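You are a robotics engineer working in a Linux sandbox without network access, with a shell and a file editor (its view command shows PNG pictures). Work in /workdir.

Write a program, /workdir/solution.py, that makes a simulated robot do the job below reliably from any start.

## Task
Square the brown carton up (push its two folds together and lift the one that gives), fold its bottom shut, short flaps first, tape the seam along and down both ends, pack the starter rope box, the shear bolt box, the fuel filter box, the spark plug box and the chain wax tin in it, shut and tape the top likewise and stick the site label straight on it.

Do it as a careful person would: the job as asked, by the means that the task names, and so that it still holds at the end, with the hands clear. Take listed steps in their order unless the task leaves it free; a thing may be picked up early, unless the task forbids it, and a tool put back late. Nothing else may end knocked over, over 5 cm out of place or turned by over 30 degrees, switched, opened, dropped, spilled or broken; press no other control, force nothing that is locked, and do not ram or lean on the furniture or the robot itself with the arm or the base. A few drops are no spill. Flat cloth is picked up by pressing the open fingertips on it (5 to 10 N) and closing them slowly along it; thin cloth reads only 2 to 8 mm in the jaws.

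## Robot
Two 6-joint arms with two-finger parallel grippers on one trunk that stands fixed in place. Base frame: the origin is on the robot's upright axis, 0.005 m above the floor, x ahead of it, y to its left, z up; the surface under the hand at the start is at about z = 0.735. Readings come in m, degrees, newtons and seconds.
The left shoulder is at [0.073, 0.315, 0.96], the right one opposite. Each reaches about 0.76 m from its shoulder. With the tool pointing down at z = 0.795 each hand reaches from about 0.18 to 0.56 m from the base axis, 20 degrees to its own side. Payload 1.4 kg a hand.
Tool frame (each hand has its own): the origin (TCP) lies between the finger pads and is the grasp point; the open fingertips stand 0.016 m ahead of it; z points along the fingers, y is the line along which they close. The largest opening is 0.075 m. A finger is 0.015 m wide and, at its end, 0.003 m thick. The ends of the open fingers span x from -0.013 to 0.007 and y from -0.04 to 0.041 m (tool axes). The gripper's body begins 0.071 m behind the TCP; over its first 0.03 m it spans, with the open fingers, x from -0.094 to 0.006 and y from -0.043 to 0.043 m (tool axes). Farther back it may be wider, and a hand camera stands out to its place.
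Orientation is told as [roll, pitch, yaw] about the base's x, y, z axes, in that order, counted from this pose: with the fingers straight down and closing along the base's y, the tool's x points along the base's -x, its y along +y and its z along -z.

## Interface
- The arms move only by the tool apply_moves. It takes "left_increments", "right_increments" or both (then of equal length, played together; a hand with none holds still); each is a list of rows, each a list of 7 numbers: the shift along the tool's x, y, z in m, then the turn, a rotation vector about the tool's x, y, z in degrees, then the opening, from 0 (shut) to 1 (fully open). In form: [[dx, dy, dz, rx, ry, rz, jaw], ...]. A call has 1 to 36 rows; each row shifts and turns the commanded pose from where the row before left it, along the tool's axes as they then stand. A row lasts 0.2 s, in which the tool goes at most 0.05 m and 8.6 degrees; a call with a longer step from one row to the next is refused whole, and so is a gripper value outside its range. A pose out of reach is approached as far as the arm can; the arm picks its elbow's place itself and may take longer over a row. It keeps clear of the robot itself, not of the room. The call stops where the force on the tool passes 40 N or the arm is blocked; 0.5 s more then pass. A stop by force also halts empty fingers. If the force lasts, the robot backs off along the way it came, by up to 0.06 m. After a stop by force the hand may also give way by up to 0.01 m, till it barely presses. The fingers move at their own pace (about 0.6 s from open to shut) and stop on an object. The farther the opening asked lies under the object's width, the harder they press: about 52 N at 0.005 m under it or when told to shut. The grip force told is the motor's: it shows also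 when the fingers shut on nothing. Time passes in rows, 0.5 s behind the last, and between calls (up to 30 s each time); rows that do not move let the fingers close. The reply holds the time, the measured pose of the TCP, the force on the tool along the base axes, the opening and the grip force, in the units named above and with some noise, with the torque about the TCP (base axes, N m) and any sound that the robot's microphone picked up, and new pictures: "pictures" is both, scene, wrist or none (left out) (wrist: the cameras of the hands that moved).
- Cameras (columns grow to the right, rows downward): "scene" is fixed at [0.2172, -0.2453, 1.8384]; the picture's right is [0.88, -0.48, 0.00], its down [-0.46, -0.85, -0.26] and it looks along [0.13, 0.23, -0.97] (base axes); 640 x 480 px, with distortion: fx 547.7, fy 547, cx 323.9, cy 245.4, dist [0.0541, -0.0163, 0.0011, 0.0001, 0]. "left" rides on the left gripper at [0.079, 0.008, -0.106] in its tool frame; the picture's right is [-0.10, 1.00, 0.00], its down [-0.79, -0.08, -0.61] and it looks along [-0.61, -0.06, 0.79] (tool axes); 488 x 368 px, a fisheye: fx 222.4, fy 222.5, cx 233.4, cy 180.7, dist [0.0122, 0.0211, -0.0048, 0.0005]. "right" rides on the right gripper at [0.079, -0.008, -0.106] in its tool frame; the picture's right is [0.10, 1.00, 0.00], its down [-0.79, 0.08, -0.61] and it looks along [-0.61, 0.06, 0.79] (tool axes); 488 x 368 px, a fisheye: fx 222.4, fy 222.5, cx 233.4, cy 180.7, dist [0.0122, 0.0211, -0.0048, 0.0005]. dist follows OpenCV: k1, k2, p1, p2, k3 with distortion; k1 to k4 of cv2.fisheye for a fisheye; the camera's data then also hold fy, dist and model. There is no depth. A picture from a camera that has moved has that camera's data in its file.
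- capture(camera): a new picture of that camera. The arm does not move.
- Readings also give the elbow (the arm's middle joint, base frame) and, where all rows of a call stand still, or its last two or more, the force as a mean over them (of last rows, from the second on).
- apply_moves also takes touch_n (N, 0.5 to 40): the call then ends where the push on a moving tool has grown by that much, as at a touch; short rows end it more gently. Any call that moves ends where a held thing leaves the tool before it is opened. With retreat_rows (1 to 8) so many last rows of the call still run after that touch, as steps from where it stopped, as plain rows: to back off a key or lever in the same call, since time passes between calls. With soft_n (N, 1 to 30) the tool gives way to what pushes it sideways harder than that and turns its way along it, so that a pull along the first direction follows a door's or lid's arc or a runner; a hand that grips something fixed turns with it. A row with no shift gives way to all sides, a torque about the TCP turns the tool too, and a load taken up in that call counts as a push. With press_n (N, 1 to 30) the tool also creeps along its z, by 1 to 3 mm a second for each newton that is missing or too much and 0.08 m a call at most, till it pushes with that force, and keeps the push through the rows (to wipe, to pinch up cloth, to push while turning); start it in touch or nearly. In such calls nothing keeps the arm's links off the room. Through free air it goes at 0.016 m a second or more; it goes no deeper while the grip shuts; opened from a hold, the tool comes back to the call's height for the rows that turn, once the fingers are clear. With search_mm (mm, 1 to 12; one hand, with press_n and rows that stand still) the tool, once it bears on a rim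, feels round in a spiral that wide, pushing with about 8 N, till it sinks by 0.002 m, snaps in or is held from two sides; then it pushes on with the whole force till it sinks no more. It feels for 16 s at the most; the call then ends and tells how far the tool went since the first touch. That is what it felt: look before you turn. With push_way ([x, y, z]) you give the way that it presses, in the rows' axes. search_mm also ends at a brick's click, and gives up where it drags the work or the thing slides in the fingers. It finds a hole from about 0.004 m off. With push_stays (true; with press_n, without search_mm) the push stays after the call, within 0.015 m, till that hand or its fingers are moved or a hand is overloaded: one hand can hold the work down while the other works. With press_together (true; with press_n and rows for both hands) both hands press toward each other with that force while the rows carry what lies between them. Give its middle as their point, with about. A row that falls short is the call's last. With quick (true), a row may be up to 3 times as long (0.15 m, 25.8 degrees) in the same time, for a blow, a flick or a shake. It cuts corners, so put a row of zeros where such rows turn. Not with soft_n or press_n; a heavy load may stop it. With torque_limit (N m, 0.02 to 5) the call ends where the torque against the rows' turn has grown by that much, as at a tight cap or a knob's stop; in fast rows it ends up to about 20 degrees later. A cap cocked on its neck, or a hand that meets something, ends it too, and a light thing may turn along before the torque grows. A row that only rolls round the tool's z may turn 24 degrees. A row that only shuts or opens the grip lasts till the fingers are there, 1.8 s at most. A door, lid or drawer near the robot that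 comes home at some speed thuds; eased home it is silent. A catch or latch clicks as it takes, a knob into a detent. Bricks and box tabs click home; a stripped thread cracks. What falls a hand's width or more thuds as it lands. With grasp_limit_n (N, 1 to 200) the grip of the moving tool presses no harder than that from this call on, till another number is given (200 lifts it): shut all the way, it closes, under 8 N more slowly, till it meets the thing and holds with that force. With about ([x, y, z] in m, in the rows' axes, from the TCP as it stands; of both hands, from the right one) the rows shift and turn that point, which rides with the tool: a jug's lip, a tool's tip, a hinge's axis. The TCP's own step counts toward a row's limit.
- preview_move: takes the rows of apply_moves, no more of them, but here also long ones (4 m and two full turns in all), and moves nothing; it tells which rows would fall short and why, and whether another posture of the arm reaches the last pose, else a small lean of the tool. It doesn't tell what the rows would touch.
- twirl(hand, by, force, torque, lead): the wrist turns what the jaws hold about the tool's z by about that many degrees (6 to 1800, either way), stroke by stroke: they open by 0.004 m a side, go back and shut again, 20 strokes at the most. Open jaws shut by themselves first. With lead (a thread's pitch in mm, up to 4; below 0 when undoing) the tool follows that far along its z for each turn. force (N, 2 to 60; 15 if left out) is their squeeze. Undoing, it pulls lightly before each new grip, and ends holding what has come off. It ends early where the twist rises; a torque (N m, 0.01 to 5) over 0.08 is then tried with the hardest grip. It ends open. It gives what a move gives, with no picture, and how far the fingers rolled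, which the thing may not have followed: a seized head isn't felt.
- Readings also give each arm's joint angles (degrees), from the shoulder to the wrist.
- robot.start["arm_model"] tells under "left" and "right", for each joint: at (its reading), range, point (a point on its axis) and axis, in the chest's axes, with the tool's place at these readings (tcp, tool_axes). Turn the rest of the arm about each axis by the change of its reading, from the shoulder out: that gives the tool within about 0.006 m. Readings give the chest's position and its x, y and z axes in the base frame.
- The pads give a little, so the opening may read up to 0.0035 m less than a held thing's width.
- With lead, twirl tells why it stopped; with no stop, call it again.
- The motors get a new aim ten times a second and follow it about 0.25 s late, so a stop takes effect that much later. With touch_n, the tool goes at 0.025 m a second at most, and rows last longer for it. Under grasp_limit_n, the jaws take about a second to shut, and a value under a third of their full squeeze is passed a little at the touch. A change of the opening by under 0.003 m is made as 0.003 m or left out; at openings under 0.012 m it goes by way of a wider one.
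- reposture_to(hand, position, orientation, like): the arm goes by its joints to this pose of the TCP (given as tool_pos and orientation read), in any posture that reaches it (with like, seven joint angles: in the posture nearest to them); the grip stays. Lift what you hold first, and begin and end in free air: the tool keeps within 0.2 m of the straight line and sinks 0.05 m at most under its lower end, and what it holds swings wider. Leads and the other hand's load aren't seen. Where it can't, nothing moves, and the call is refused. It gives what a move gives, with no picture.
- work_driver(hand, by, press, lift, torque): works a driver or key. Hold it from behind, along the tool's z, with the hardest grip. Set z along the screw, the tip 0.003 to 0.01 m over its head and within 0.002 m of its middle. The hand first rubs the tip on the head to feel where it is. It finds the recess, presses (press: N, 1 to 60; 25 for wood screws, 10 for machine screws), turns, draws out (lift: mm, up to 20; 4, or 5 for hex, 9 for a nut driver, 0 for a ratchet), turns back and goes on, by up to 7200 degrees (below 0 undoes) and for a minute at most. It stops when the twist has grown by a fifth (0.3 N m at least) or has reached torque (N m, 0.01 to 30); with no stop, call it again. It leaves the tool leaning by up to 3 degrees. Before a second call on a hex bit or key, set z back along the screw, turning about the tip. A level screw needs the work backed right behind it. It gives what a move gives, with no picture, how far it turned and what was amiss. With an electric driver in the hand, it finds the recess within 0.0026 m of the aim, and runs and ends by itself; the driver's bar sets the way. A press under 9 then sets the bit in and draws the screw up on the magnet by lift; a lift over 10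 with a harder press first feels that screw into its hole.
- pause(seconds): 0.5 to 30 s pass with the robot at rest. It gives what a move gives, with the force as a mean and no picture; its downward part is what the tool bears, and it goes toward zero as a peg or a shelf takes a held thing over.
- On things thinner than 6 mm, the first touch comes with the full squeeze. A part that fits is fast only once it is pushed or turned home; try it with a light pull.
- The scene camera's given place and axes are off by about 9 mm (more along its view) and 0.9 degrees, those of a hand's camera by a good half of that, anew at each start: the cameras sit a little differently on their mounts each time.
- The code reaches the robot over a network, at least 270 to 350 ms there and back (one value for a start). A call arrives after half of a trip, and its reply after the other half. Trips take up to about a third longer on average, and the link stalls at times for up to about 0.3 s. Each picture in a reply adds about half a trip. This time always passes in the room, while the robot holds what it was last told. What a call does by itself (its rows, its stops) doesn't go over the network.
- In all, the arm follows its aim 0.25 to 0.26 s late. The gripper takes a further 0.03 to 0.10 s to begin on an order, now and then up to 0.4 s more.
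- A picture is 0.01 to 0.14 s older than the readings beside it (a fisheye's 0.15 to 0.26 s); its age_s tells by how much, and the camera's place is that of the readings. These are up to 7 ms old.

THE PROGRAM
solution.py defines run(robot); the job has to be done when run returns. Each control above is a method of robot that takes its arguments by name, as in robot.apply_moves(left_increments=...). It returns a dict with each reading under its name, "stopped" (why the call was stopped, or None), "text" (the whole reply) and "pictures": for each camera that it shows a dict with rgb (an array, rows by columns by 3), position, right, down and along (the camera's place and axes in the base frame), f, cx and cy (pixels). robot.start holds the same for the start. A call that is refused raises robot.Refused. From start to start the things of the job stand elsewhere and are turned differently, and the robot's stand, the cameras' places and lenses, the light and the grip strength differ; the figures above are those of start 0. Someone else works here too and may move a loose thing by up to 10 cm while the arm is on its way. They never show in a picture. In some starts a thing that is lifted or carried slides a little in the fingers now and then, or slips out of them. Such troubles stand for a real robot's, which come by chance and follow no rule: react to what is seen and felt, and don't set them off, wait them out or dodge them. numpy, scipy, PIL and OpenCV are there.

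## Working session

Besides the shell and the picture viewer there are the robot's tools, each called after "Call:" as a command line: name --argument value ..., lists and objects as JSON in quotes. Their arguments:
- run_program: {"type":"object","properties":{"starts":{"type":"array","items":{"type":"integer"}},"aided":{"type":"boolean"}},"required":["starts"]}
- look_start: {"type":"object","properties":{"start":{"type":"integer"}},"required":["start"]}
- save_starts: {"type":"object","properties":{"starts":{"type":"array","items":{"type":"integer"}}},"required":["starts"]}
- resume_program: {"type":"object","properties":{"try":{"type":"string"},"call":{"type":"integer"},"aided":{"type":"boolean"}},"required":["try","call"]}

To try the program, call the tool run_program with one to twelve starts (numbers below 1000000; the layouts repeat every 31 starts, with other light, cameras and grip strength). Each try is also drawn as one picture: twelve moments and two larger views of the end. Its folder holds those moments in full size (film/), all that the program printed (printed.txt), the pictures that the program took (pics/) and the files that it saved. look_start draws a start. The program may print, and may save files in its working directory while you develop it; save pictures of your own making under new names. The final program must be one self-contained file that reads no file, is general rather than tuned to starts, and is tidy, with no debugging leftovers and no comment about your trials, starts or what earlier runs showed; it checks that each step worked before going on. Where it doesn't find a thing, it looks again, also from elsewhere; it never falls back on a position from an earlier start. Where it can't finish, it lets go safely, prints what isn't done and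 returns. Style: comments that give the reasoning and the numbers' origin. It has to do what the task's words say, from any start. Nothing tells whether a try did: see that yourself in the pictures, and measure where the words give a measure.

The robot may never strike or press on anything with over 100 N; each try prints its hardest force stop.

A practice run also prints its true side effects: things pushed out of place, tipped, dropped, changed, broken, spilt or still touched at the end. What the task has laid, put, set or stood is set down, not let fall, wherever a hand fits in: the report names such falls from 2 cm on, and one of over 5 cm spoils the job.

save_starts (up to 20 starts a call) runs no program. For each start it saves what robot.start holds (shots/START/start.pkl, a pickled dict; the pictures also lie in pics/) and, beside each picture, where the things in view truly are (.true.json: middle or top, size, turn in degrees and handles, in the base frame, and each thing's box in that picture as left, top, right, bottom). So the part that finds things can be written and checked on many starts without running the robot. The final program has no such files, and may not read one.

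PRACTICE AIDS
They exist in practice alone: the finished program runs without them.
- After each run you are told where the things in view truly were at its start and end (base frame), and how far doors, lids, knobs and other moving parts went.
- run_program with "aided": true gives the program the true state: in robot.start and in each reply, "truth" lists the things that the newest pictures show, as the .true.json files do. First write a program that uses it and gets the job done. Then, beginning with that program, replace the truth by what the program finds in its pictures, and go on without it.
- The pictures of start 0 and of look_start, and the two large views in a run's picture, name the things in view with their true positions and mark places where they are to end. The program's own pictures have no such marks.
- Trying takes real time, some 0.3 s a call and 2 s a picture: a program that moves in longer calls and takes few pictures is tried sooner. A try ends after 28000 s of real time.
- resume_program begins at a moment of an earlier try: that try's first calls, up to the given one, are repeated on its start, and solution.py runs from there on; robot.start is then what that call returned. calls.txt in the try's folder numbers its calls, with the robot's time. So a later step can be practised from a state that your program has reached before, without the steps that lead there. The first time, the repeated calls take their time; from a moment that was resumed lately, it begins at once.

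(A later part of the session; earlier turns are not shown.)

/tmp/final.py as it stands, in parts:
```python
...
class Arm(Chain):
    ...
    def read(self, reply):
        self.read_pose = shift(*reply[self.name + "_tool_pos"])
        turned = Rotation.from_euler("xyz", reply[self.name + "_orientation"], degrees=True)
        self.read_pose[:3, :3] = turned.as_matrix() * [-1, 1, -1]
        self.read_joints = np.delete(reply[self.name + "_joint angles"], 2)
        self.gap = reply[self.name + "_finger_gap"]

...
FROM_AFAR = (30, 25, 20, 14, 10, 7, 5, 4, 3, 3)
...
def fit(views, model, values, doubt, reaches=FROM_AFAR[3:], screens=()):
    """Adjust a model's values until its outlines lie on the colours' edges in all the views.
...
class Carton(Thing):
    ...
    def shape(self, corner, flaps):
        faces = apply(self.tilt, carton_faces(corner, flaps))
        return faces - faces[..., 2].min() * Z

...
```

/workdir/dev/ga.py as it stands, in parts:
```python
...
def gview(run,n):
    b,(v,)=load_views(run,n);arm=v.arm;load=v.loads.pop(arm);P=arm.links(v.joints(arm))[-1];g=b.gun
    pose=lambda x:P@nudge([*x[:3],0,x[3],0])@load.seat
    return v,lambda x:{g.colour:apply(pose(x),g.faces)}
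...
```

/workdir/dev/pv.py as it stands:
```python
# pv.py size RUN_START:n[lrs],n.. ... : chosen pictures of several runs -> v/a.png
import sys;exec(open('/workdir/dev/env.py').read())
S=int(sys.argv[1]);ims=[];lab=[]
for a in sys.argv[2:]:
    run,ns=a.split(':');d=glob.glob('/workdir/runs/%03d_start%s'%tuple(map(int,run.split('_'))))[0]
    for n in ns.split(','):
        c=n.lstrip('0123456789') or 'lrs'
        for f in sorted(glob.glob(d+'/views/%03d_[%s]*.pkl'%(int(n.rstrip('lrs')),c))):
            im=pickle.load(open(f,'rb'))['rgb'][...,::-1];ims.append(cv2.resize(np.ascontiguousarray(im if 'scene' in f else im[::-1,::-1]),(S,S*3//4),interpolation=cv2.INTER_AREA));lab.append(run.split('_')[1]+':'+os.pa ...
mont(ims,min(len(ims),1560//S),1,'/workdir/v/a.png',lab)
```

```bash
cd /workdir && cat src/l_taping.py
```

```text
# ---------------------------------------------------------------- taping

TAB = 0.046  # the leaflet shows the tape about this far down each end
RIPS = 11  # for the whole strip: a rip is heard for about every 3 cm, and a snap where it parts
Stroke = namedtuple("Stroke",
                    "start far_wall onto_top first_part along to_edge round_edge near_wall tab_end cut away")
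# The gun's slant from the upright has to keep its side plate off the far edge, which a skew helps,
# and its blade and roll off the near one. With cost: the slants at both walls, and the skew.
GUN_TILTS = [((far - 12) / 1500 + (48 - near) / 2000, (far, near, skew))
             for far, skew in ((12, 8), (15, 11), (18, 14)) for near in (48, 43)]


def stroke_for(top, seat, far, near, skew):
    """The roller's way up the far wall, along the seam and down the near wall, where the gun is
    tilted until the blade bites. Pushing round a corner, it would slip back; so it goes free there.
    The tape takes some 5 N to unwind, which holds the roller back by up to 2 cm."""
    def at(x, z, slant, yaw=0.0, push=(0, 0)):
        attitude = turn(Z, yaw) @ turn(X, 90) @ turn(Z, slant - 90) @ inv(seat)
        return touching(top, [x, 0, z], attitude, apply(seat, ROLLER), [push[0], 0, push[1]], None)

    wall, level = LONG / 2 + CARD + ROLLER_RADIUS, CARD + ROLLER_RADIUS - 0.002
    over = 22 + (far - 12) * 1.5
    steep = min(over - 2, 24)  # keeps the handle 2 cm from the left hand
    tab_end = [at(-wall - 0.002, -TAB, near, 7, (5, 0))] * 2
    return Stroke(
        [off(at(wall + 0.016, 0.045, over + 5, -skew), -0.1 * top[:3, 1]), at(wall + 0.016, 0, far + 6, -skew),
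         at(wall + 0.014, -TAB, far + 3, -skew), at(wall - 0.002, -TAB, far, -skew),
         *[at(wall - 0.002, -TAB, far, -skew, (-6.5, 0))] * 2],
        [at(wall - 0.002, -0.025, far + 1, -skew, (-6.5, 0)), at(wall - 0.002, -0.005, far + 5, -skew, (-6, 0)),
         at(wall, 0.006, far + 8, -skew / 2), at(wall, level + 0.012, over + 6)],
        [at(0.087, level + 0.012, over + 2), at(0.086, level, over + 2),
         *[at(0.086, level, over + 2, 0, (0, -5))] * 2],
        [at(0.055, level, steep, 0, (0, -10)), at(0.068, level, steep)],
        [at(0.055, level, steep, 0, (0, -10)), at(-0.095, level, near, 0, (0, -10))],
        [at(-0.104, level, near, 0, (0, -8)), at(-0.104, level, near)],
        [at(-wall - 0.01, level + 0.004, near, 3), at(-wall - 0.012, -0.018, near, 7),
         *[at(-wall - 0.002, -0.014, near + 4, 7, (2, 0))] * 2],  # a wall met early stands the gun up
        [at(-wall - 0.002, -0.012, near, 7, (4.5, 0)), *tab_end],
        tab_end,
        [at(-wall, -TAB, 34, 3, (5, 0)), at(-wall - 0.005, -TAB - 0.003, 22, 0, (4, 0))],
        [at(-wall - 0.005, -TAB, 22), at(-wall - 0.03, -TAB, 22), at(-wall - 0.025, 0.04, 32)])


def pressing(frame, place, yaw, pitch, force, gap=0.0):
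    """The fingertips' front corners bear down on a place; they aim 3 mm under it, to be sure to touch."""
    return touching(frame, place - 0.003 * Z, hand(0 * Z, yaw, pitch), [0.006, 0, TIP], -force * Z, gap)


def shutting_paths(top):
    """The open fingers land on both long flaps, on the near half of the seam, and close as they press
    them down. The creases take some 10 N; 20 N give the table the grip to stand the gun's push."""
    for yaw, pitch in [*itertools.product((-40, -30, -50), (40, 48)), (-30, 32)]:
        def at(angle, force, height=0.0):
            y, z = apply(turn(X, angle), [0, CARD, 0.06])[1:]
            gap = min((SHORT + 2 * y - 0.003) / cos(yaw), OPENING)
            return pressing(top, [-0.062, 0, z + height], yaw, pitch, force, gap)
        yield (abs(yaw + 40) + abs(pitch - 40)) / 5000, [
            at(48, 0, 0.05), at(48, 0), *(at(angle, (angle - 48) / 4) for angle in range(55, 91, 7)), at(90, 20)]


def steadying_paths(top):
    """A fingertip bears on the taped part of the left flap."""
    for yaw, pitch in itertools.product((-75, -60, -90, -45), (38, 48, 28)):
        def at(height, force=0):
            return pressing(top, [0.025, 0.045, CARD + height], yaw, pitch, force)
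        yield (abs(yaw + 75) + abs(pitch - 38)) / 5000, [
            off(at(0.05), 0.05 * top[:3, 1]), at(0.02), at(0), at(0, 20)]


def stroke_paths(top, seat):
    return [(cost, sum(stroke_for(top, seat, *tilt), [])) for cost, tilt in GUN_TILTS]


def taping_needs(bench, height):
    top, load = shift(z=height), bench.gun.as_load(Gun.grasp(), np.eye(4))
    return [Need(bench.right, stroke_paths(top, load.seat), load),
            Need(bench.left, list(shutting_paths(top))), Need(bench.left, list(steadying_paths(top)))]


def colours_across(view, top, line, offsets):
    """The logarithms of the colours at some distances to the left of a line, where they all show."""
    pixels = view.project(apply(top, [line + y * Y for y in offsets]))
    return np.log(sample(cv2.blur(view.rgb, (3, 3)), pixels) + 1.0)[:, sample(unhidden(view), pixels).all(0)]


def seam_is_covered(bench):
    """The tape is a much deeper brown than the card beside it, or paler where it shines."""
    views = bench.views_of(bench.carton.top[:3, 3], [bench.left], 0.3, 15)
    bench.find(bench.carton, views)
    seam = np.linspace([-0.1, 0, CARD], [0.1, 0, CARD], 11)
    blue = colours_across(views[0], bench.carton.top, seam, (-0.048, -0.012, 0.012, 0.048))[..., 2]
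    deeper = blue[[0, 3]].mean(0) - blue[1:3].min(0)
    LOG('  seam', (100 * deeper).astype(int))
    return (np.abs(deeper) > 0.08).sum() >= len(deeper) / 2


def tab_is_down(bench, end):
    """Look at an end wall from the left. If the hand cannot, the sounds have to be trusted."""
    arm, carton = bench.left, bench.carton.at(ahead(bench.carton.pose))
    tab = np.array([[end * (LONG / 2 + CARD), 0, CARD - down] for down in (0.012, 0.03)])
    middle, across = apply(carton.top, tab.mean(0)), yaw_of(carton.pose) - 90
    blocks = bench.obstacles() + bench.other_arm(arm)
    aims = [((1 - sin(slant) * sin(pitch) + distance + abs(aside) / 400) / 100,
             Aim(hand(middle, across - end * slant, pitch) @ turn(Z, roll) @ shift(z=-distance)
                 @ turn(Y, aside) @ turn(X, -22) @ inv(arm.mount)))
            for slant, pitch, distance, roll, aside in itertools.product(
                (22, 32, 45), (45, 57, 70), (0.19, 0.25, 0.32), range(0, 360, 20), range(-40, 41, 20))]
    aim = rate(aims, lambda aim: room(arm, [aim], blocks) - 0.012).option
    if aim is None:
        LOG('  no view of end', end)
        return True
    bench.travel({arm: aim})
    views = bench.look([arm])
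    carton.refit(views)
    browner = colours_across(views[0], carton.top, tab, (-0.012, 0.012, 0.048)) @ [1, 0, -1]
    LOG('  tab #%d' % G.n, (100 * (browner[:2].max(0) - browner[2])).astype(int))
    return (browner[:2].max(0) - browner[2] > 0.15).all()  # the tape has about 0.5 more


def tape_seam(bench):
    """The left hand holds the flaps shut and the carton still while the right one runs the gun."""
    left, right = bench.arms
    carton = bench.carton
    needs = taping_needs(bench, carton.top[2, 3])
    if room_at(ahead(carton.pose), needs, bench.fixtures()) <= 0:
        bring(bench, LENGTHWISE, needs)
    make_way(bench, [], ahead(carton.pose), needs, bench.goods)
    blocks = bench.obstacles(carton, bench.gun)
    take_for(bench, bench.gun, lambda load: best_room(right, stroke_paths(ahead(carton.top), load.seat), blocks, load))

    def gun_tilt():
        def room_for(tilt):
            return room(right, sum(stroke_for(ahead(carton.top), right.load.seat, *tilt), []), blocks)
        return choose(GUN_TILTS, room_for, "run the tape gun")

    shut = bench.reach_for(carton, lambda: {
        left: choose_path(left, shutting_paths(ahead(carton.top)), blocks, "hold the flaps shut"),
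        right: stroke_for(ahead(carton.top), right.load.seat, *gun_tilt()).start})[left]
    gauge(bench, right)
    top, tilt = ahead(carton.top), gun_tilt()
    steady = choose_path(left, steadying_paths(top), blocks, "hold the carton")

    def roll(part, feel=0 * Z, dodges=(), leeway=0.015):
        """Do a part of the stroke. Where it ends against the carton, that tells its place. If it ends
        too high or low, the roller has met an edge, and the part is done again a little aside."""
        nonlocal top
        heard = bench.move({right: getattr(stroke_for(top, right.load.seat, *tilt), part)}, speed=0.045)["heard"]
        LOG('  ', part, heard.count("rip"), "snap" in heard, STATE(bench, [right]), TRUE()[-28:])
        if dodges and not -0.015 < right.miss[2] < leeway:
            top = top @ shift(dodges[0])
            return heard + roll(part, feel, dodges[1:], leeway)
        if norm(right.miss) > 0.04:
            raise Failed("the tape gun is held up")
        top = top @ shift(*feel * (right.miss @ top[:3, :3]))
        return heard

    bench.move({left: shut}, speed=0.05, grasp_limit_n=200)
    LOG('   shut', tilt, STATE(bench, [left]), TRUE())
    top = shift(*left.miss[:2] * (not carton.taped)) @ top  # by the flaps it drags the carton along
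    first = roll("start", X, [0.012]) + roll("far_wall")
    middle = roll("onto_top", Z, [-0.012]) + roll("first_part")
    if "rip" not in middle:
        raise Failed("the tape has not caught on the carton")
    carton.become(carton.shut())
    # The roller holds the flaps while the left hand gets out of its way and comes down behind it.
    way_out = [(0, 0, 0), (-0.005, 0, 0.013), (-0.015, 0.1, 0.02)]
    bench.move({left: [*(off(shut[-1], top[:3, :3] @ way) for way in way_out), steady[0]]})
    middle += roll("along")
    bench.move({left: steady}, speed=0.06)
    middle += roll("to_edge") + roll("round_edge", X, [-0.012] * 2, 0.003)
    last = roll("near_wall", X)
    if (first + middle + last).count("rip") < RIPS:  # the tab is still short
        top = top @ shift(z=-0.012)
        last += roll("tab_end")
    last += roll("cut") + roll("away")
    bench.move({left: steady[::-1]})
    aside = Aim(right.links(right.joints - [20, 10, 0, 0, 0, 0])[-1])  # or the gun would hide the near wall
    if room(right, [aside], bench.obstacles()) > 0:
        bench.move({right: [aside]})
    if not seam_is_covered(bench):
        raise Failed("a part of the seam is bare")
    if (first.count("rip") < 2 or (first + middle + last).count("rip") < RIPS - 1
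            or "snap" in middle or "snap" not in last):
        raise Failed("the tape has not run from end to end in one piece")
    if not all(tab_is_down(bench, end) for end in (1, -1)):
        raise Failed("the tape does not go down both ends")


def lay_gun_down(bench, anywhere):
    """Back to where it lay, give or take a little; for the time being, another place will do."""
    gun, carton = bench.gun, bench.carton
    places = [(np.hypot(x, y) / 5, gun.home @ shift(x, y)) for x, y in itertools.product((0, -0.015, 0.015), repeat=2)]
    load = gun.as_load(gun.grasp(), np.eye(4))
    homeward = swept_by(gun.arm, lowering(gun.home, load), load)
    if anywhere:
        places += [(cost + AMPLE, pose) for cost, pose in parking_places(bench, gun)]
    elif distance_to(homeward, balls_on(carton.blocks())) < -0.004:
        bring(bench, LENGTHWISE, [], label_needs(bench, carton.top[2, 3]), homeward)
    put(bench, gun, places)
    astray = change_of(gun.home, gun.pose)
    if not anywhere and (norm(astray[:3]) > 0.033 or norm(astray[3:]) > 18):  # well inside 5 cm and 30 degrees
        raise Failed("the tape gun is not back in its place")
```

```bash
cd /workdir && cat src/h_carrying.py src/z_run.py
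```

```text
# ---------------------------------------------------------------- taking and putting down

def persist(step, bench, *arguments):
    """Do a step that starts from what it sees; try again if it fails."""
    for tries_left in range(5, -1, -1):
        try:
            return step(bench, *arguments)
        except Failed as trouble:
            recover(bench)
            if not tries_left:
                raise
            print(f"Once more, since {trouble}.")
        if tries_left == 3 and bench.carton.pose is not None:  # perhaps it is not where it is thought to be
            with contextlib.suppress(Failed):
                bench.recognise(bench.carton)


def recover(bench):
    """Get both hands into free air, and look for what has slipped out of them."""
    lost = [release(arm) for arm in bench.arms if arm.load.thing and has_slipped(arm)]
    bench.withdraw()
    for arm in bench.arms:  # in case the trouble came from that
        arm.astray = arm.astray or norm(arm.miss) > 0.008
    for thing in lost:
        search(bench, thing, bench.look())


def search(bench, thing, views):
    """Find a thing that has fallen on the table or on the feeder. Only in the carton can it be hidden."""
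    for floor in (0.0, FEEDER_HEIGHT):
        thing.floor = floor
        with contextlib.suppress(Failed):
            return bench.find(thing, views)
        if thing in bench.goods and bench.carton.holds(thing.pose):
            return print(f"The {thing.name} was last held over the carton, and is not to be seen outside it.")
    raise Failed(f"the {thing.name} has fallen out of sight")


def has_slipped(arm):
    """Whether the jaws have shut far more than the 3.5 mm by which the pads give."""
    return arm.gap < arm.load.thing.width - 0.012


def release(arm):
    """Note that an arm's load now lies below where it was held."""
    thing, pose = arm.load.thing, arm.pose @ arm.load.seat
    thing.floor = 0.0
    thing.take([*pose[:2, 3], yaw_of(pose)])
    arm.load = Load()
    return thing


def best_grasp(bench, thing, room_after=lambda load: AMPLE):
    """The path to a grasp for which room_after(load) says that the thing can be put down."""
    blocks = bench.obstacles(thing)

    def room_for(path):
        spare = room(thing.arm, path, blocks)
        return min(spare, room_after(thing.as_load(path[-1].pose))) if spare > 0 else spare

    return rate(thing.grasps(), room_for).option


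def take(bench, thing, room_after):
    """Grasp and lift a thing, unless it is held already."""
    arm = thing.arm
    if arm.load.thing is thing:
        return
    path = bench.reach_for(thing, lambda: {
        arm: needed(best_grasp(bench, thing, room_after), f"take the {thing.name}")})[arm]
    bench.move({arm: path}, speed=0.06)
    if norm(arm.miss) < 0.012:  # else a finger has landed on top
        bench.shut(arm, thing.grip)
    LOG('  take', thing.name, STATE(bench, [arm]))
    if abs(arm.gap - thing.width) > 0.007:
        bench.move({arm: [path[-1]] * 2 + path[::-1]}, speed=0.06)
        raise Failed(f"the grasp missed the {thing.name}")
    thing.home = thing.pose if thing.home is None else thing.home
    # As far as the hand has missed its aim along the jaws' line, they have centred the thing.
    missed = nudge(change_of(path[-1].pose, arm.pose) * [1, 0, 1, 0, 1, 0])
    arm.load, thing.pose = thing.as_load(path[-1].pose @ missed), None
    bench.move({arm: [Aim(shift(z=0.05) @ path[-1].pose)]}, speed=0.06)


def check_hold(arm):
    if has_slipped(arm):
        raise Failed(f"the {arm.load.thing.name} has slipped out")


def gauge(bench, arm):
    """See how a load sits in the jaws: it may have slid or swivelled between them. So near by, the
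    camera's own error shows too, as a shift across the jaws."""
    def pose(v):
        return arm.pose @ nudge([*v[:3], 0, v[3], 0]) @ arm.load.seat

    thing, (view,) = arm.load.thing, bench.look([arm])
    check_hold(arm)
    del view.loads[arm]
    near, far = (fit([view], lambda v: {thing.colour: apply(pose(v), thing.faces)}, np.zeros(4),
                     [0.006, 0.003, 0.006, 6], reaches) for reaches in (FROM_AFAR[4:], FROM_AFAR))
    found = far if far.match > near.match + 0.1 else near  # far edges may be the background's
    LOG('  gauge #%d' % G.n, thing.name, found.values[[0, 2, 3]] * [1e3, 1e3, 1], found.match, found.shown, found is far)
    if found.match > 0.5:
        arm.load = thing.as_load(arm.pose, pose(found.values * [1, 0, 1, 1]))


def lowering(pose, load):
    """The path that sets a load down at a pose, with the gap to which the jaws will open."""
    return [Aim(shift(z=height) @ pose @ inv(load.seat), min(load.thing.width + 0.02, OPENING))
            for height in (0.06, 0.01, -0.001)]


def held(path):
    """A path with the jaws left as they are."""
    return [aim._replace(gap=None) for aim in path]


def set_down(bench, arm, path):
    """Follow a path with the jaws shut, open them at its end and go back along it."""
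    bench.move({arm: held(path)}, speed=0.06)
    LOG('  down', STATE(bench, [arm]))
    for aside in ((-0.005, 0.007), (0, -0.014), (0.005, 0.007)):
        if arm.miss[2] > 0.014:  # it has landed on an edge
            path = [aim._replace(pose=aim.pose @ shift(*aside)) for aim in path]
            bench.move({arm: held(path[-3:])}, speed=0.06)
            LOG('  down again', STATE(bench, [arm]))
    if arm.miss[2] > 0.03:
        bench.move({arm: held(path[::-1])}, speed=0.08)
        raise Failed(f"the {arm.load.thing.name} does not get down to its place")
    check_hold(arm)
    release(arm)
    bench.move({arm: [path[-1]] * 2 + path[::-1]}, speed=0.08)


def parking_places(bench, thing, keep_out=(), grasp=None):
    """Free places for a thing; they cost least where it is easily taken again, far from the carton."""
    arm, blocks = thing.arm, bench.obstacles(thing) + [hull(bench.carton, bench.carton.pose, 0.015)]
    places = np.array([placed(*arm.shoulder[:2, 3], thing.height, way * arm.side) @ placed(far, 0, 0, yaw)
                       for way in range(-45, 91, 3) for far in np.arange(0.2, 0.63, 0.02) for yaw in (0, -35, 35)])
    around = moved(places, balls_on([block(*box) for box in thing.boxes]))
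    places = places[(bench.on_table(around).min(1) > 0.015) & (distance_to(blocks, around) > 0.03)
                    & (distance_to(keep_out, around) > 0.025)]
    q, margin = arm.joints_for(places @ (thing.grasp() if grasp is None else grasp))
    spare = np.minimum(0.001 * margin, distance_to(bench.obstacles(thing), arm_balls(arm.links(q), OPENING)))
    costs = (0.006 * (spare < 0.005) + 0.001 * np.clip(14 - margin, 0, 14) + np.clip(AMPLE - spare, 0, AMPLE) / 4
             + np.maximum(0.36 - norm((places - bench.carton.pose)[:, :3, 3]), 0) / 50)
    return list(zip(costs, places))


def put(bench, thing, places, regrasp=True):
    """Put a thing at the best of some (cost, pose) places."""
    arm, blocks = thing.arm, bench.obstacles(thing)

    def best_place(load):
        return rate(places, lambda pose: room(arm, lowering(pose, load), blocks, load))

    (take_for if regrasp else take)(bench, thing, lambda load: best_place(load).room)
    path = lowering(needed(best_place(arm.load).option, f"put the {thing.name} down"), arm.load)
    bench.approach({arm: held(path)})
    set_down(bench, arm, path)
    bench.find(thing, bench.look([arm]))


def best_drawing(thing, blocks):
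    return rate(thing.drawing_paths(),
                lambda path: room(thing.arm, path, blocks, thing.as_load(path[1].pose, thing.pose))).option


def access_to(thing, blocks):
    """The blocks that an arm sweeps to grasp a thing, or else to draw it nearer."""
    path = best_path(thing.arm, thing.grasps(), blocks) or best_drawing(thing, blocks)
    return swept_by(thing.arm, path, thing.as_load(path[1].pose, thing.pose)) if path else []


def get_at(bench, thing):
    """For a thing that cannot be grasped: put aside what is in the way, or draw the thing nearer."""
    arm = thing.arm
    others = [other for other in bench.loose if other.pose is not None and best_grasp(bench, other)]
    make_way(bench, access_to(thing, bench.obstacles(thing, *others)), things=others)
    if best_grasp(bench, thing):
        return
    paths = bench.reach_for(thing, lambda: {
        arm: needed(best_drawing(thing, bench.obstacles(thing)), f"reach the {thing.name}")})
    LOG('  draw', thing.name)
    bench.move(paths, speed=0.05, grasp_limit_n=200)
    thing.pose = paths[arm][-1].pose @ inv(paths[arm][0].pose) @ thing.pose
    bench.find(thing, bench.look([arm]))


def take_for(bench, thing, room_after):
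    """Take a thing by a grasp that suits some work. If it lies or is held such that there is none,
    it is first put where it can be taken better."""
    arm = thing.arm
    if arm.load.thing not in (None, thing):
        put(bench, arm.load.thing, parking_places(bench, arm.load.thing))
    for _ in range(3):
        if not arm.load.thing and not best_grasp(bench, thing):
            get_at(bench, thing)
    if room_after(arm.load) <= 0 if arm.load.thing else not best_grasp(bench, thing, room_after):
        LOG('  regrasp', thing.name)
        grasp = choose([(k / 1000, thing.grasp(pitch)) for k, pitch in enumerate(thing.pitches)],
                       lambda grasp: room_after(thing.as_load(grasp, np.eye(4))), f"handle the {thing.name}")
        put(bench, thing, parking_places(bench, thing, grasp=grasp), regrasp=False)
    take(bench, thing, room_after)


# ---------------------------------------------------------------- the job

def stand_up(bench):
    if not bench.carton.stands:
        if bench.carton.corner < SQUARE_ENOUGH - 7:  # when it is carried it loses a few degrees
            square_up(bench)
        tip_over(bench, CROSSWISE, later=flap_needs(bench, FLAP + HEIGHT, True))


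def fold_short_flaps(bench):
    bring(bench, CROSSWISE, flap_needs(bench, bench.carton.top[2, 3], True))
    push_flaps(bench, lambda arm: overfolding_paths(ahead(bench.carton.top), arm), fold_flaps(bench), 92)


def fold_long_flaps(bench, last):
    """At a spot that suits the taping too, and if it can what comes after that."""
    height = bench.carton.top[2, 3]
    bring(bench, LENGTHWISE, taping_needs(bench, height) + flap_needs(bench, height, False),
          label_needs(bench, height) if last else tipping_needs(bench, bench.carton.at(np.eye(4)).shut()),
          bench.gun.blocks_at_home() * last, 1.3 * MOVE_COST)
    fold_flaps(bench)


def turn_over(bench):
    carton = bench.carton
    if carton.taped and carton.stands:
        bring(bench, LENGTHWISE, tipping_needs(bench, carton.at(np.eye(4))))
        tip_over(bench, LENGTHWISE)
    if not carton.stands:
        tip_over(bench, LENGTHWISE)


def stand_clear(bench):
    for thing in filter(None, [arm.load.thing for arm in bench.arms]):
        put(bench, thing, [(-AMPLE, thing.home), *parking_places(bench, thing)])
    bench.travel({arm: Aim(arm.links(SURVEY[2])[-1], 0.03) for arm in bench.arms})


STEPS = [("look round", Bench.survey),
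         ("square the carton up", square_up),
         ("stand it on end", stand_up),
         ("fold the bottom's short flaps", fold_short_flaps),
         ("fold the bottom's long flaps", fold_long_flaps, False),
         ("tape the bottom", tape_seam),
         ("lay the tape gun down", lay_gun_down, True),
         ("turn the carton over", turn_over),
         *((f"pack the {name}", lambda bench, k: pack(bench, bench.goods[k]), k) for k, name in enumerate(GOODS)),
         ("fold the top's short flaps", fold_short_flaps),
         ("fold the top's long flaps", fold_long_flaps, True),
         ("tape the top", tape_seam),
         ("put the tape gun back", lay_gun_down, False),
         ("lay the label on", lay_label),
         ("press it down", press_label),
         ("take the hands away", stand_clear)]


def run(robot):
    bench = Bench(robot)
    for k, (_, step, *arguments) in enumerate(STEPS):
        try:
            persist(step, bench, *arguments)
        except Exception as trouble:  # whatever it is, the hands must not be left holding things
            print(f"Giving up, since {trouble}. Not done:", "; ".join(name for name, *_ in STEPS[k:]))
            with contextlib.suppress(Failed):
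                stand_clear(bench)
            return
```

```bash
cd /workdir && cat dev/ga.py; python3 dev/ga.py 158_221:277 158_221:294; ls runs 2>/dev/null | tail -3; ls | head -30
```

```text
exec(open('/workdir/dev/env.py').read())
def gview(run,n):
    b,(v,)=load_views(run,n);arm=v.arm;load=v.loads.pop(arm);P=arm.links(v.joints(arm))[-1];g=b.gun
    pose=lambda x:P@nudge([*x[:3],0,x[3],0])@load.seat
    return v,lambda x:{g.colour:apply(pose(x),g.faces)}
if __name__=='__main__':
    ims=[]
    for a in sys.argv[1:]:
        run,n=a.split(':');v,model=gview(run,int(n));im=np.ascontiguousarray(v.rgb[...,::-1]);F=[]
        for s in (-12,-6,0,6,12,18):
            f=fit([v],model,[0,0,0,s],[.006,.003,.006,6],FROM_AFAR[4:]);F.append(f);print(a,s,f.values*[1e3,1e3,1e3,1],'%.2f %d'%(f.match,f.shown))
        f=max(F,key=lambda f:f.match);outline(im,v,model(np.zeros(4))['gun'],(0,255,0));outline(im,v,model(f.values)['gun'])
        ims.append(np.vstack([im,cv2.cvtColor(np.uint8(127+127*evidence(v,'gun')),cv2.COLOR_GRAY2BGR)]))
    cv2.imwrite('/workdir/v/a.png',np.hstack(ims))
158_221:277 -12 [  0.427  -0.164   0.743 -10.555] 0.17 175
158_221:277 -6 [ 0.431 -0.035  0.429 -4.147] 0.13 253
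158_221:277 0 [ 0.752 -0.43  -0.805  3.107] 0.18 312
158_221:277 6 [-0.086 -0.284  0.925  6.623] 0.16 347
158_221:277 12 [ 0.092 -0.3   -0.095 11.996] 0.10 101
158_221:277 18 [-1.001  0.109 -0.464 17.765] 0.23 82
158_221:294 -12 [ 1.674  0.435  0.547 -9.659] 0.15 167
158_221:294 -6 [ 0.898  0.301  0.119 -4.15 ] 0.17 195
158_221:294 0 [ 0.837 -0.23  -1.5    2.065] 0.19 303
158_221:294 6 [ 0.405 -0.145 -0.349  7.566] 0.17 313
158_221:294 12 [ 0.095 -0.304 -0.097 11.997] 0.10 101
158_221:294 18 [-0.362 -0.484  0.122 18.279] 0.45 65
158_start219
158_start220
158_start221
dev
pics
runs
shots
solution.py
src
start0
v
```

View /workdir/v/a.png

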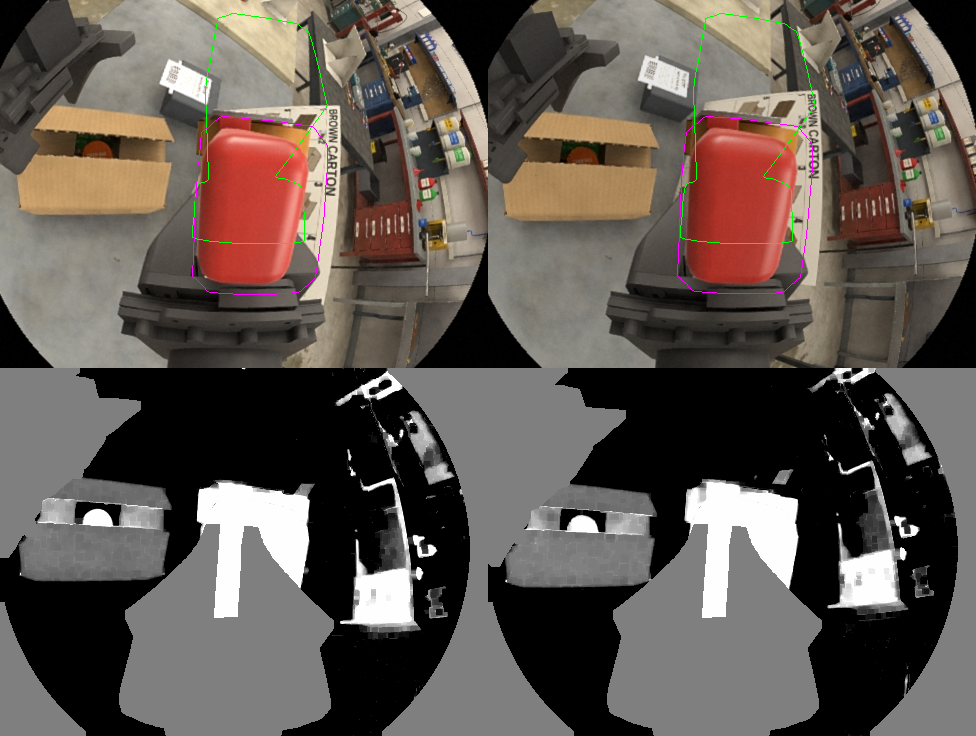

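```bash
cd /workdir && ls runs/158_start221; sed -n 268,282p runs/158_start221/calls.txt | cut -c1-250; grep -n "class Gun" -A62 src/f_things.py
```

```text
calls.txt
fail.pkl
film
film.png
log.txt
pics
printed.txt
solution.py
state00.pkl
state01.pkl
state02.pkl
state03.pkl
state04.pkl
state05.pkl
state06.pkl
state07.pkl
state08.pkl
state09.pkl
state10.pkl
state11.pkl
state12.pkl
state13.pkl
state14.pkl
state15.pkl
views
268 929.3 s apply_moves
269 930.3 s apply_moves
270 932.9 s apply_moves
271 934.1 s apply_moves
272 935.2 s apply_moves
273 937.2 s apply_moves
274 941.1 s apply_moves
275 949.2 s apply_moves
276 950.3 s apply_moves
277 951.7 s apply_moves
278 956.0 s apply_moves
279 961.6 s apply_moves
280 969.7 s apply_moves
281 970.8 s apply_moves
282 974.0 s apply_moves
85:class Gun(Thing):
86-    """The tape gun, which lies with its handle toward the robot."""
87-
88-    width, grip = 0.022, 200  # of its handle; as hard as the jaws can
89-    pitches = 34, 28, 20, 10, 0
90-
91-    def __init__(self):
92-        super().__init__("tape gun", "gun", np.vstack([GUN_HANDLE, GUN_ROLL]), GUN_BOXES,
93-                         range(-110, 71, 10), GUN_HALF, weight=4.3, centre=(0.015, -0.005, 0))
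94-
95-    @staticmethod
96-    def grasp(pitch=34):
97-        """Across the handle, just behind the roll. More pitch would put the camera on the handle."""
98-        return hand([-0.04 - 0.0012 * max(25 - pitch, 0), HANDLE_Y, -0.015], 0, pitch)
99-
100-    def grasps(self):
101-        for pitch in self.pitches:
102-            yield (34 - pitch) / 3000, [Aim(shift(z=height) @ self.pose @ self.grasp(pitch), 0.05)
103-                                        for height in (0.08, 0)]
104-
105-    def drawing_paths(self):
106-        """Taken nearer to the handle's end, it cannot be lifted but drawn along the table."""
107-        inward = unit((self.arm.shoulder - self.pose)[:3, 3] * [1, 1, 0])
108-        for back, pitch, far, way in itertools.product((0.08, 0.11, 0.14), (25, 34, 44), (0.07, 0.04), (0, -40, 40)):
109-            grasp = self.pose @ hand([-back, HANDLE_Y, -0.01], 0, pitch)
110-            drawn = shift(*far * apply(turn(Z, way), inward)) @ grasp
111-            yield (back - far) / 20 + abs(way) / 2e4, [
112-                Aim(shift(z=0.06) @ grasp, 0.05), Aim(grasp, 0.05), *[Aim(grasp, 0)] * 4, Aim(drawn, 0),
113-                *[Aim(drawn, 0.05)] * 3, Aim(shift(z=0.06) @ drawn, 0.05)]
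114-
115-
116-class Good(Thing):
117-    """One of the things to pack; its frame is in the middle of its foot."""
118-
119-    grip = 12  # newtons; a light box is spoilt by a hard grip
120-    pitches = -2, -5, 1, 5, 12, -12, 24, 36, 48
121-
122-    def __init__(self, name, colour, size):
123-        self.size = length, width, height = size
124-        self.width, self.round = width, length == width
125-        box = (-length / 2, length / 2, -width / 2, width / 2, 0, height)
126-        outline = circle(0, 0, length / 2) if self.round else rectangle(*box[:4])
127-        super().__init__(name, colour, prism(outline, 0, height), [box],
128-                         [0] if self.round else range(0, 180, 30), weight=0.7, centre=height / 2 * Z)
129-
130-    def facing(self, tool):
131-        apart = wrap(yaw_of(tool @ turn(Z, 90)) - 90 - yaw_of(self.pose))
132-        return self.pose @ turn(Z, apart if self.round else 180 * (abs(apart) > 90))
133-
134-    def grasp(self, pitch=-3, lean=0):
135-        """Across its width, half way down. Held off its middle, it would swivel between the pads."""
136-        return hand([0.012 * sin(pitch), 0, self.size[2] / 2 + 0.002], 0, pitch, lean)
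137-
138-    def grasps(self):
139-        outward = np.degrees(np.arctan2(*(self.pose - self.arm.shoulder)[1::-1, 3]))
140-        yaws = outward + np.arange(-75, 76, 25) if self.round else yaw_of(self.pose) + np.array([0, 180])
141-        gap = min(self.width + 0.022, OPENING)
142-        for yaw, pitch, lean in itertools.product(yaws, self.pitches, (0, -8, 8, -16, 16)):
143-            rise = gap / 2 * abs(sin(lean))  # of one open finger, while the other sinks as much
144-            pose = placed(*self.pose[:2, 3], self.floor - rise, yaw) @ self.grasp(pitch, lean)
145-            if 4 * rise < self.size[2] + 0.004:
146-                yield (abs(pitch) / 6000 + abs(lean) / 2000 + abs(wrap(yaw - outward)) / 1e5,
147-                       [Aim(shift(z=height) @ pose, gap) for height in (0.06, 0.03, 0)])
```

```bash
cd /workdir && ls runs/158_start221/pics | grep -E "^(26|27|28|29|30|31)" ; sed -n '/== 15/,/FAILED/p' runs/158_start221/log.txt | cut -c1-260; python3 - <<'E'
exec(open('/workdir/dev/ga.py').read().split("if __name__")[0])
for n in (277,294,313):
    v,model=gview('158_221',n)
    for s in (14,18,22,26,30,36):
        f=fit([v],model,[0,0,0,s],[.006,.003,.006,6],FROM_AFAR[4:]);g=fit([v],model,[0,0,0,s],[.006,.003,.006,6],FROM_AFAR)
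        print(n,s,f.values*[1e3,1e3,1e3,1],'%.2f %d'%(f.match,f.shown),g.values*[1e3,1e3,1e3,1],'%.2f %d'%(g.match,g.shown))
E
```

```text
262_left.json
262_left.png
262_right.json
262_right.png
263_right.json
263_right.png
266_right.json
266_right.png
268_left.json
268_left.png
268_right.json
268_right.png
274_left.json
274_left.png
274_right.json
274_right.png
276_left.json
276_left.png
276_right.json
276_right.png
281_left.json
281_left.png
281_right.json
281_right.png
284_left.json
284_left.png
284_right.json
284_right.png
290_left.json
290_left.png
290_right.json
290_right.png
293_left.json
293_left.png
293_right.json
293_right.png
299_left.json
299_left.png
299_right.json
299_right.png
301_left.json
301_left.png
301_right.json
301_right.png
306_left.json
306_left.png
306_right.json
306_right.png
309_left.json
309_left.png
309_right.json
309_right.png
314_left.json
314_left.png
314_right.json
314_right.png
316_right.json
316_right.png
== 15 tape the top #267 t=925 cpu=94
  fit #269 tape gun  [ 0.445 -0.322] [0] m0.75 553 d[-2 -1  0] 
  take tape gun |r e[-6  0 -1] 1d F[0 0 3] g21
  fit #276 carton  [ 0.433 -0.048] [-160   88   58   95   57  106] m0.79 908 d[2 1 0] btf=52 ftf=52 lbf=89 ltf=95 lw=91 rtf=94 brown=[0.415, 0.026] 20
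  gauge #277 tape gun [ 0.752 -0.805  3.107] 0.1842 312.1 False
   shut (15, 43, 11) |l e[-4  0 -3] 1d F[ 0  0 22] g33 btf=90 fbf=90 ftf=90 lbf=89 ltf=95 lw=91 brown=[0.414, 0.025] 20
   start 0 False |r e[-82 -15 -16] 16d F[-5 -1 -3] g21 w=91 brown=[0.414, 0.025] 20
   start 0 False |r e[-84 -17 -19] 17d F[ 1  0 -3] g21 w=91 brown=[0.415, 0.025] 20
  FAILED #281 the tape gun is held up
277 14 [ 0.084 -0.286 -0.093 14.004] 0.12 86 [-4.144 -1.138  2.627 16.428] 0.97 65
277 18 [-1.001  0.109 -0.464 17.765] 0.23 82 [-2.616 -1.217  3.564 17.667] 0.97 65
277 22 [ 0.301  2.087  0.94  22.592] 0.10 249 [17.665 -1.51   7.507 31.862] 0.68 282
277 26 [-0.139  1.718 -1.41  24.536] 0.15 387 [ 2.116 -1.098  1.366 41.232] 0.66 475
277 30 [-1.36   1.1   -2.998 26.44 ] 0.09 1046 [ 1.593 -0.901  0.052 41.687] 0.67 449
277 36 [ 1.132 -0.934 -1.928 42.115] 0.62 423 [ 1.047 -0.871 -0.694 42.021] 0.66 456
294 14 [ 0.087 -0.298 -0.096 14.005] 0.12 86 [-3.79  -1.427  2.118 16.486] 0.83 70
294 18 [-0.362 -0.484  0.122 18.279] 0.45 65 [-2.247 -1.502  3.032 17.726] 0.83 70
294 22 [ 2.084  1.395 -1.057 23.795] 0.16 296 [17.591 -1.367  6.856 30.967] 0.53 264
294 26 [ 1.326  1.706 -2.376 25.406] 0.13 473 [ 2.988 -0.999 -0.517 40.905] 0.57 419
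294 30 [-0.106  1.685 -3.096 27.431] 0.08 982 [ 2.485 -0.954 -2.139 41.365] 0.59 420
294 36 [ 1.197 -0.806 -3.574 42.101] 0.56 446 [ 0.685 -0.938 -3.028 42.283] 0.61 457
313 14 [-0.631 -0.589  0.697 14.158] 0.18 86 [-3.712 -0.961  1.75  16.387] 0.99 65
313 18 [-0.994 -0.507  1.151 18.076] 0.68 65 [-2.168 -1.011  2.694 17.61 ] 0.99 65
313 22 [ 2.113  1.137 -0.777 24.218] 0.12 319 [18.478 -1.745  8.173 31.319] 0.73 287
313 26 [ 1.531  1.566 -2.671 25.514] 0.12 480 [ 4.357 -1.158  1.885 40.857] 0.67 502
313 30 [-0.251  1.875 -2.565 27.483] 0.10 910 [ 3.668 -0.877 -1.124 41.483] 0.61 442
313 36 [ 2.827 -0.37  -4.101 42.131] 0.63 433 [ 2.456 -0.741 -2.254 42.175] 0.61 417
```

```bash
cd /workdir && grep -h "gauge #.* tape gun" runs/1{47,49,51,52,54,57,58}_*/log.txt | sed 's/\[/ /;s/\]/ /' | awk '{print $5,$6,$7,$8,$9}' | sort -k4 -g | head -30;  grep -h "gauge #.* tape gun" runs/1{47,49,51,52,54,57,58}_*/log.txt | wc -l; grep -H "gauge #.* tape gun" runs/1{47,49,51,52,54,57,58}_*/log.txt | sed 's/\[/ /;s/\]/ /' | awk '{print $1,$3,$6,$7,$8,$9,$10}' | sort -k5 -g | tail -14
```

```text
2.697 -0.913 1.819 0.1144 298.7
0.752 -0.805 3.107 0.1842 312.1
0.837 -1.5 2.065 0.1893 303.6
1.918 -1.537 1.311 0.1914 242
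-1.289 1.54 -0.505 0.4584 132.5
1.536 0.797 6.785 0.5254 375.7
1.364 -1.254 1.936 0.5517 269.7
-0.72 2.736 3.223 0.5611 316.5
2.689 -2.361 1.57 0.5704 284.6
0.688 1.39 0.666 0.5723 252.4
1.525 0.909 2.245 0.578 149.2
0.648 -0.309 0.838 0.5828 208
-0.069 -1.858 1.827 0.5883 228.9
2.338 1.014 0.792 0.6022 270
1.961 3.758 -4.104 0.6114 218.7
0.396 -2.328 1.047 0.6274 313.7
1.048 1.337 4.753 0.629 288.8
0.68 0.062 -7.489 0.6425 165.8
-0.933 3.165 -0.014 0.6463 282.3
-0.489 3.325 1.019 0.6538 298.5
-0.283 4.687 1.717 0.6676 256.2
-1.193 1.991 1.304 0.6682 251.3
-0.53 1.452 0.214 0.6691 129.5
0.529 1.752 0.967 0.6699 306.8
-0.152 -0.177 0.84 0.6726 173.5
-0.079 0.324 -0.773 0.6735 282
-0.538 -0.835 1.009 0.6765 280
-1.088 1.572 0.345 0.6805 217
0.313 3.124 1.886 0.6821 203.9
4.388 -0.039 0.798 0.6824 195.2
175
runs/151_start164/log.txt: #333 1.03 2.677 3.434 0.7939 281.2
runs/147_start142/log.txt: #307 1.602 0.27 3.474 0.7261 243.5
runs/149_start152/log.txt: #296 -1.441 2.876 4.17 0.973 255.7
runs/154_start197/log.txt: #144 -0.468 1.529 4.441 0.8299 340.8
runs/157_start204/log.txt: #101 2.709 3.193 4.529 0.7883 253.7
runs/152_start176/log.txt: #106 -3.129 0.078 4.746 0.8324 406.4
runs/151_start170/log.txt: #310 1.048 1.337 4.753 0.629 288.8
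runs/151_start171/log.txt: #112 1.536 3.638 4.78 0.8368 301.5
runs/154_start195/log.txt: #146 0.986 0.811 5.002 0.8901 247.3
runs/157_start203/log.txt: #301 -0.405 -2.931 5.076 0.8035 235.3
runs/157_start201/log.txt: #298 -1.564 3.065 5.626 0.9036 296.3
runs/147_start148/log.txt: #116 -1.186 0.471 5.718 0.787 321.9
runs/154_start197/log.txt: #112 1.536 0.797 6.785 0.5254 375.7
runs/151_start172/log.txt: #147 4.801 -0.127 6.956 0.807 399.3
```

```bash
cd /workdir && ls runs/158_start221/film; python3 - <<'E'
import cv2,numpy as np
d='runs/158_start221/pics/'
ims=[cv2.imread(d+n) for n in ('268_right.png','274_right.png','274_left.png','281_left.png','284_left.png','290_left.png')]
cv2.imwrite('v/a.png',np.vstack([np.hstack(ims[:3]),np.hstack(ims[3:])]))
E
cat runs/158_start221/printed.txt | tail -12; sed -n 1,60p src/f_things.py; grep -n "GUN_\|HANDLE_Y\|ROLLER" src/d_shapes.py
```

```text
00_0s.png
01_37s.png
02_90s.png
03_135s.png
04_192s.png
05_281s.png
06_351s.png
07_490s.png
08_614s.png
09_856s.png
10_1002s.png
11_1083s.png
Once more, since the tape gun is held up.
Once more, since the right arm finds no free way.
Once more, since the right arm finds no free way.
Once more, since the tape gun is held up.
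Once more, since the tape gun is held up.
FAIL the tape gun is held up


# ---------------------------------------------------------------- the things on the table

class Thing:
    """A rigid thing that lies on the table: how it looks, the room it takes, and where it is."""

    outline = 100  # pixels of it that have to show; a shorter piece fits too many other things
    floor = 0.0  # the height of what it lies on

    def __init__(self, name, colour, faces, boxes, yaws, height=0.0, weight=0.0, centre=(0, 0, 0)):
        self.name, self.colour, self.faces, self.boxes = name, colour, faces, boxes
        self.yaws = yaws  # the ways it may lie
        self.height = height  # of its frame over that
        self.weight, self.centre = weight, centre
        self.pose = None  # while it is not found yet, in a hand or packed
        self.home = None  # where it was first taken from
        self.arm = None  # the one on its side of the table
        self.neighbours = []

    def blocks(self):
        return [] if self.pose is None else [block(*box, self.pose) for box in self.boxes]

    def blocks_at_home(self):
        return [] if self.home is None else [block(*box, self.home) for box in self.boxes]

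    def screens(self):
        """The blocks of the other things that are high enough to hide a part of this one."""
        blocks = [each for other in self.neighbours for each in Thing.blocks(other)]
        return [(pose, half) for pose, half in blocks if pose[2, 3] + half[2] > 0.02]

    def facing(self, tool):
        """Of its poses that look alike, the one whose y is nearest to the tool's."""
        return self.pose

    def as_load(self, tool, pose=None):
        """What a tool will carry that grasps the thing where it lies, or holds it at a pose."""
        seat = inv(tool) @ (self.facing(tool) if pose is None else pose)
        blocks = [block(*box, seat) for box in self.boxes]
        return Load(self, self.weight, apply(seat, self.centre), seat, blocks, balls_on(blocks))

    def fit_at(self, views, x, y, yaw):
        def model(v):
            return {self.colour: apply(placed(v[0], v[1], self.floor + self.height, v[2]), self.faces)}
        return fit(views, model, [x, y, yaw], [0.02, 0.02, 12 if len(self.yaws) > 1 else 1e-3],
                   screens=self.screens())

    def take(self, values):
        self.pose = placed(*values[:2], self.floor + self.height, values[2])

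    def accept(self, found):
        """Take a fit's values if most of the outline lies on edges, which does not happen by chance;
        less will do if it only confirms what was believed."""
        stayed = self.pose is not None and norm(found.values[:2] - self.pose[:2, 3]) < 0.012
        good = found.match > (0.4 if stayed else 0.55) and found.shown > self.outline * (0.7 if stayed else 1)
        if good:
            self.take(found.values)
        return good

    def refit(self, views):
157:GUN_HALF = 0.029
158:HANDLE_Y = -0.0176
159:ROLLER, ROLLER_RADIUS = np.array([0.142, -0.051, 0]), 0.012
161:GUN_HANDLE = np.roll(prism(np.r_[HANDLE_SECTION, -HANDLE_SECTION] + [HANDLE_Y, 0], -0.1515, -0.022), 1, -1)
162:GUN_ROLL = prism(circle(0.039, 0.0075, 0.055, 16), -0.025, 0.024)
163:GUN_BOXES = [(-0.1535, -0.02, HANDLE_Y - 0.011, HANDLE_Y + 0.011, -GUN_HALF, GUN_HALF),
164:             (-0.016, 0.094, -0.048, 0.0625, -GUN_HALF, GUN_HALF),
165:             (0.094, 0.154, -0.063, -0.01, -GUN_HALF, GUN_HALF)]
```

View /workdir/v/a.png

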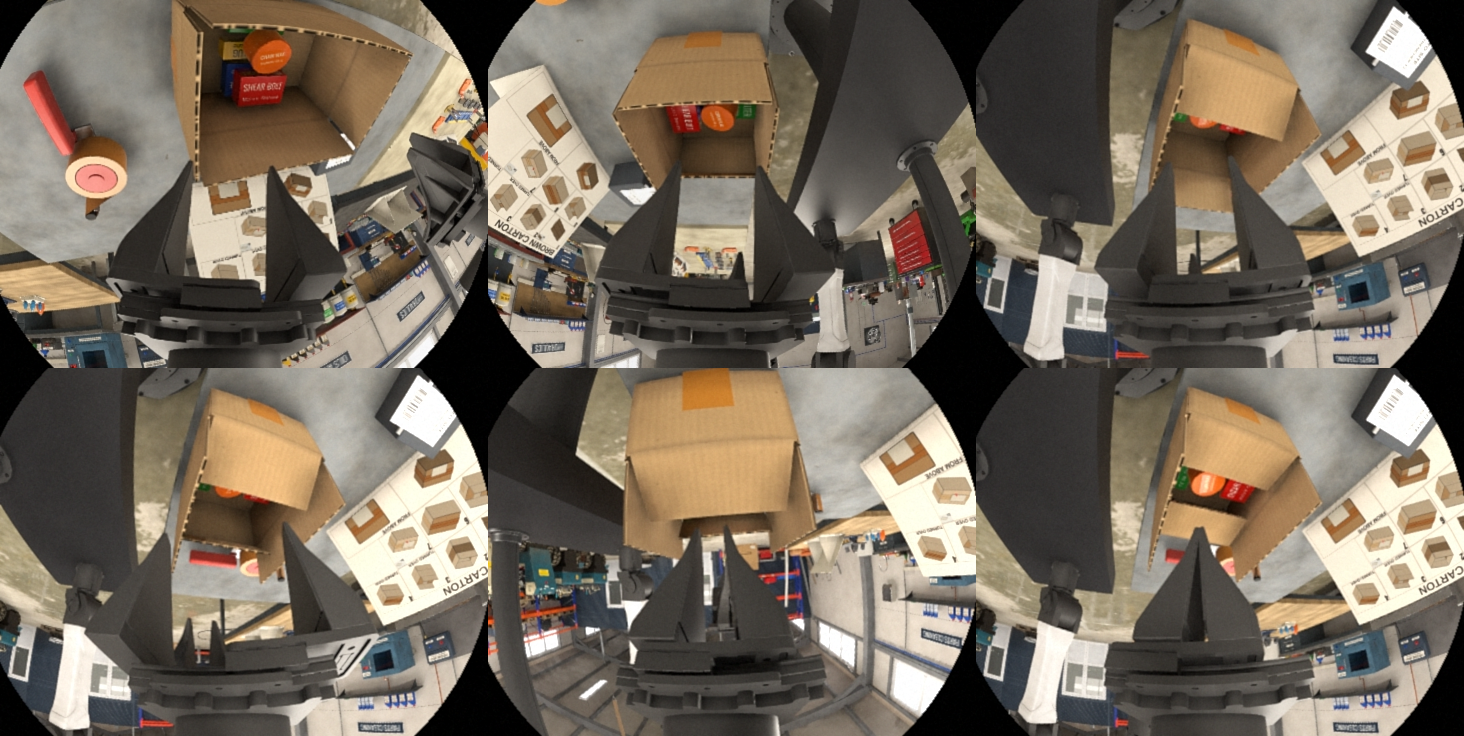

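```bash
cd /workdir && ls runs/158_start221/views | tail -22 | tr '\n' ' '; python3 dev/pv.py 480 158_221:269,276,290; python3 - <<'E'
import cv2,numpy as np
a=cv2.imread('/workdir/v/a.png');b=cv2.imread('/workdir/runs/158_start221/film/10_1002s.png');c=cv2.imread('/workdir/runs/158_start221/film/11_1083s.png')
r=np.hstack([b,c]);r=cv2.resize(r,(a.shape[1],int(r.shape[0]*a.shape[1]/r.shape[1])))
cv2.imwrite('/workdir/v/a.png',np.vstack([a,r]))
E
```

```text
262_right.pkl 267_left.pkl 267_right.pkl 269_right.pkl 276_left.pkl 276_right.pkl 277_right.pkl 290_left.pkl 293_left.pkl 293_right.pkl 294_right.pkl 303_left.pkl 303_right.pkl 305_left.pkl 305_right.pkl 306_right.pkl 312_left.pkl 312_right.pkl 313_right.pkl 318_left.pkl 318_right.pkl 318_scene.pkl 
```

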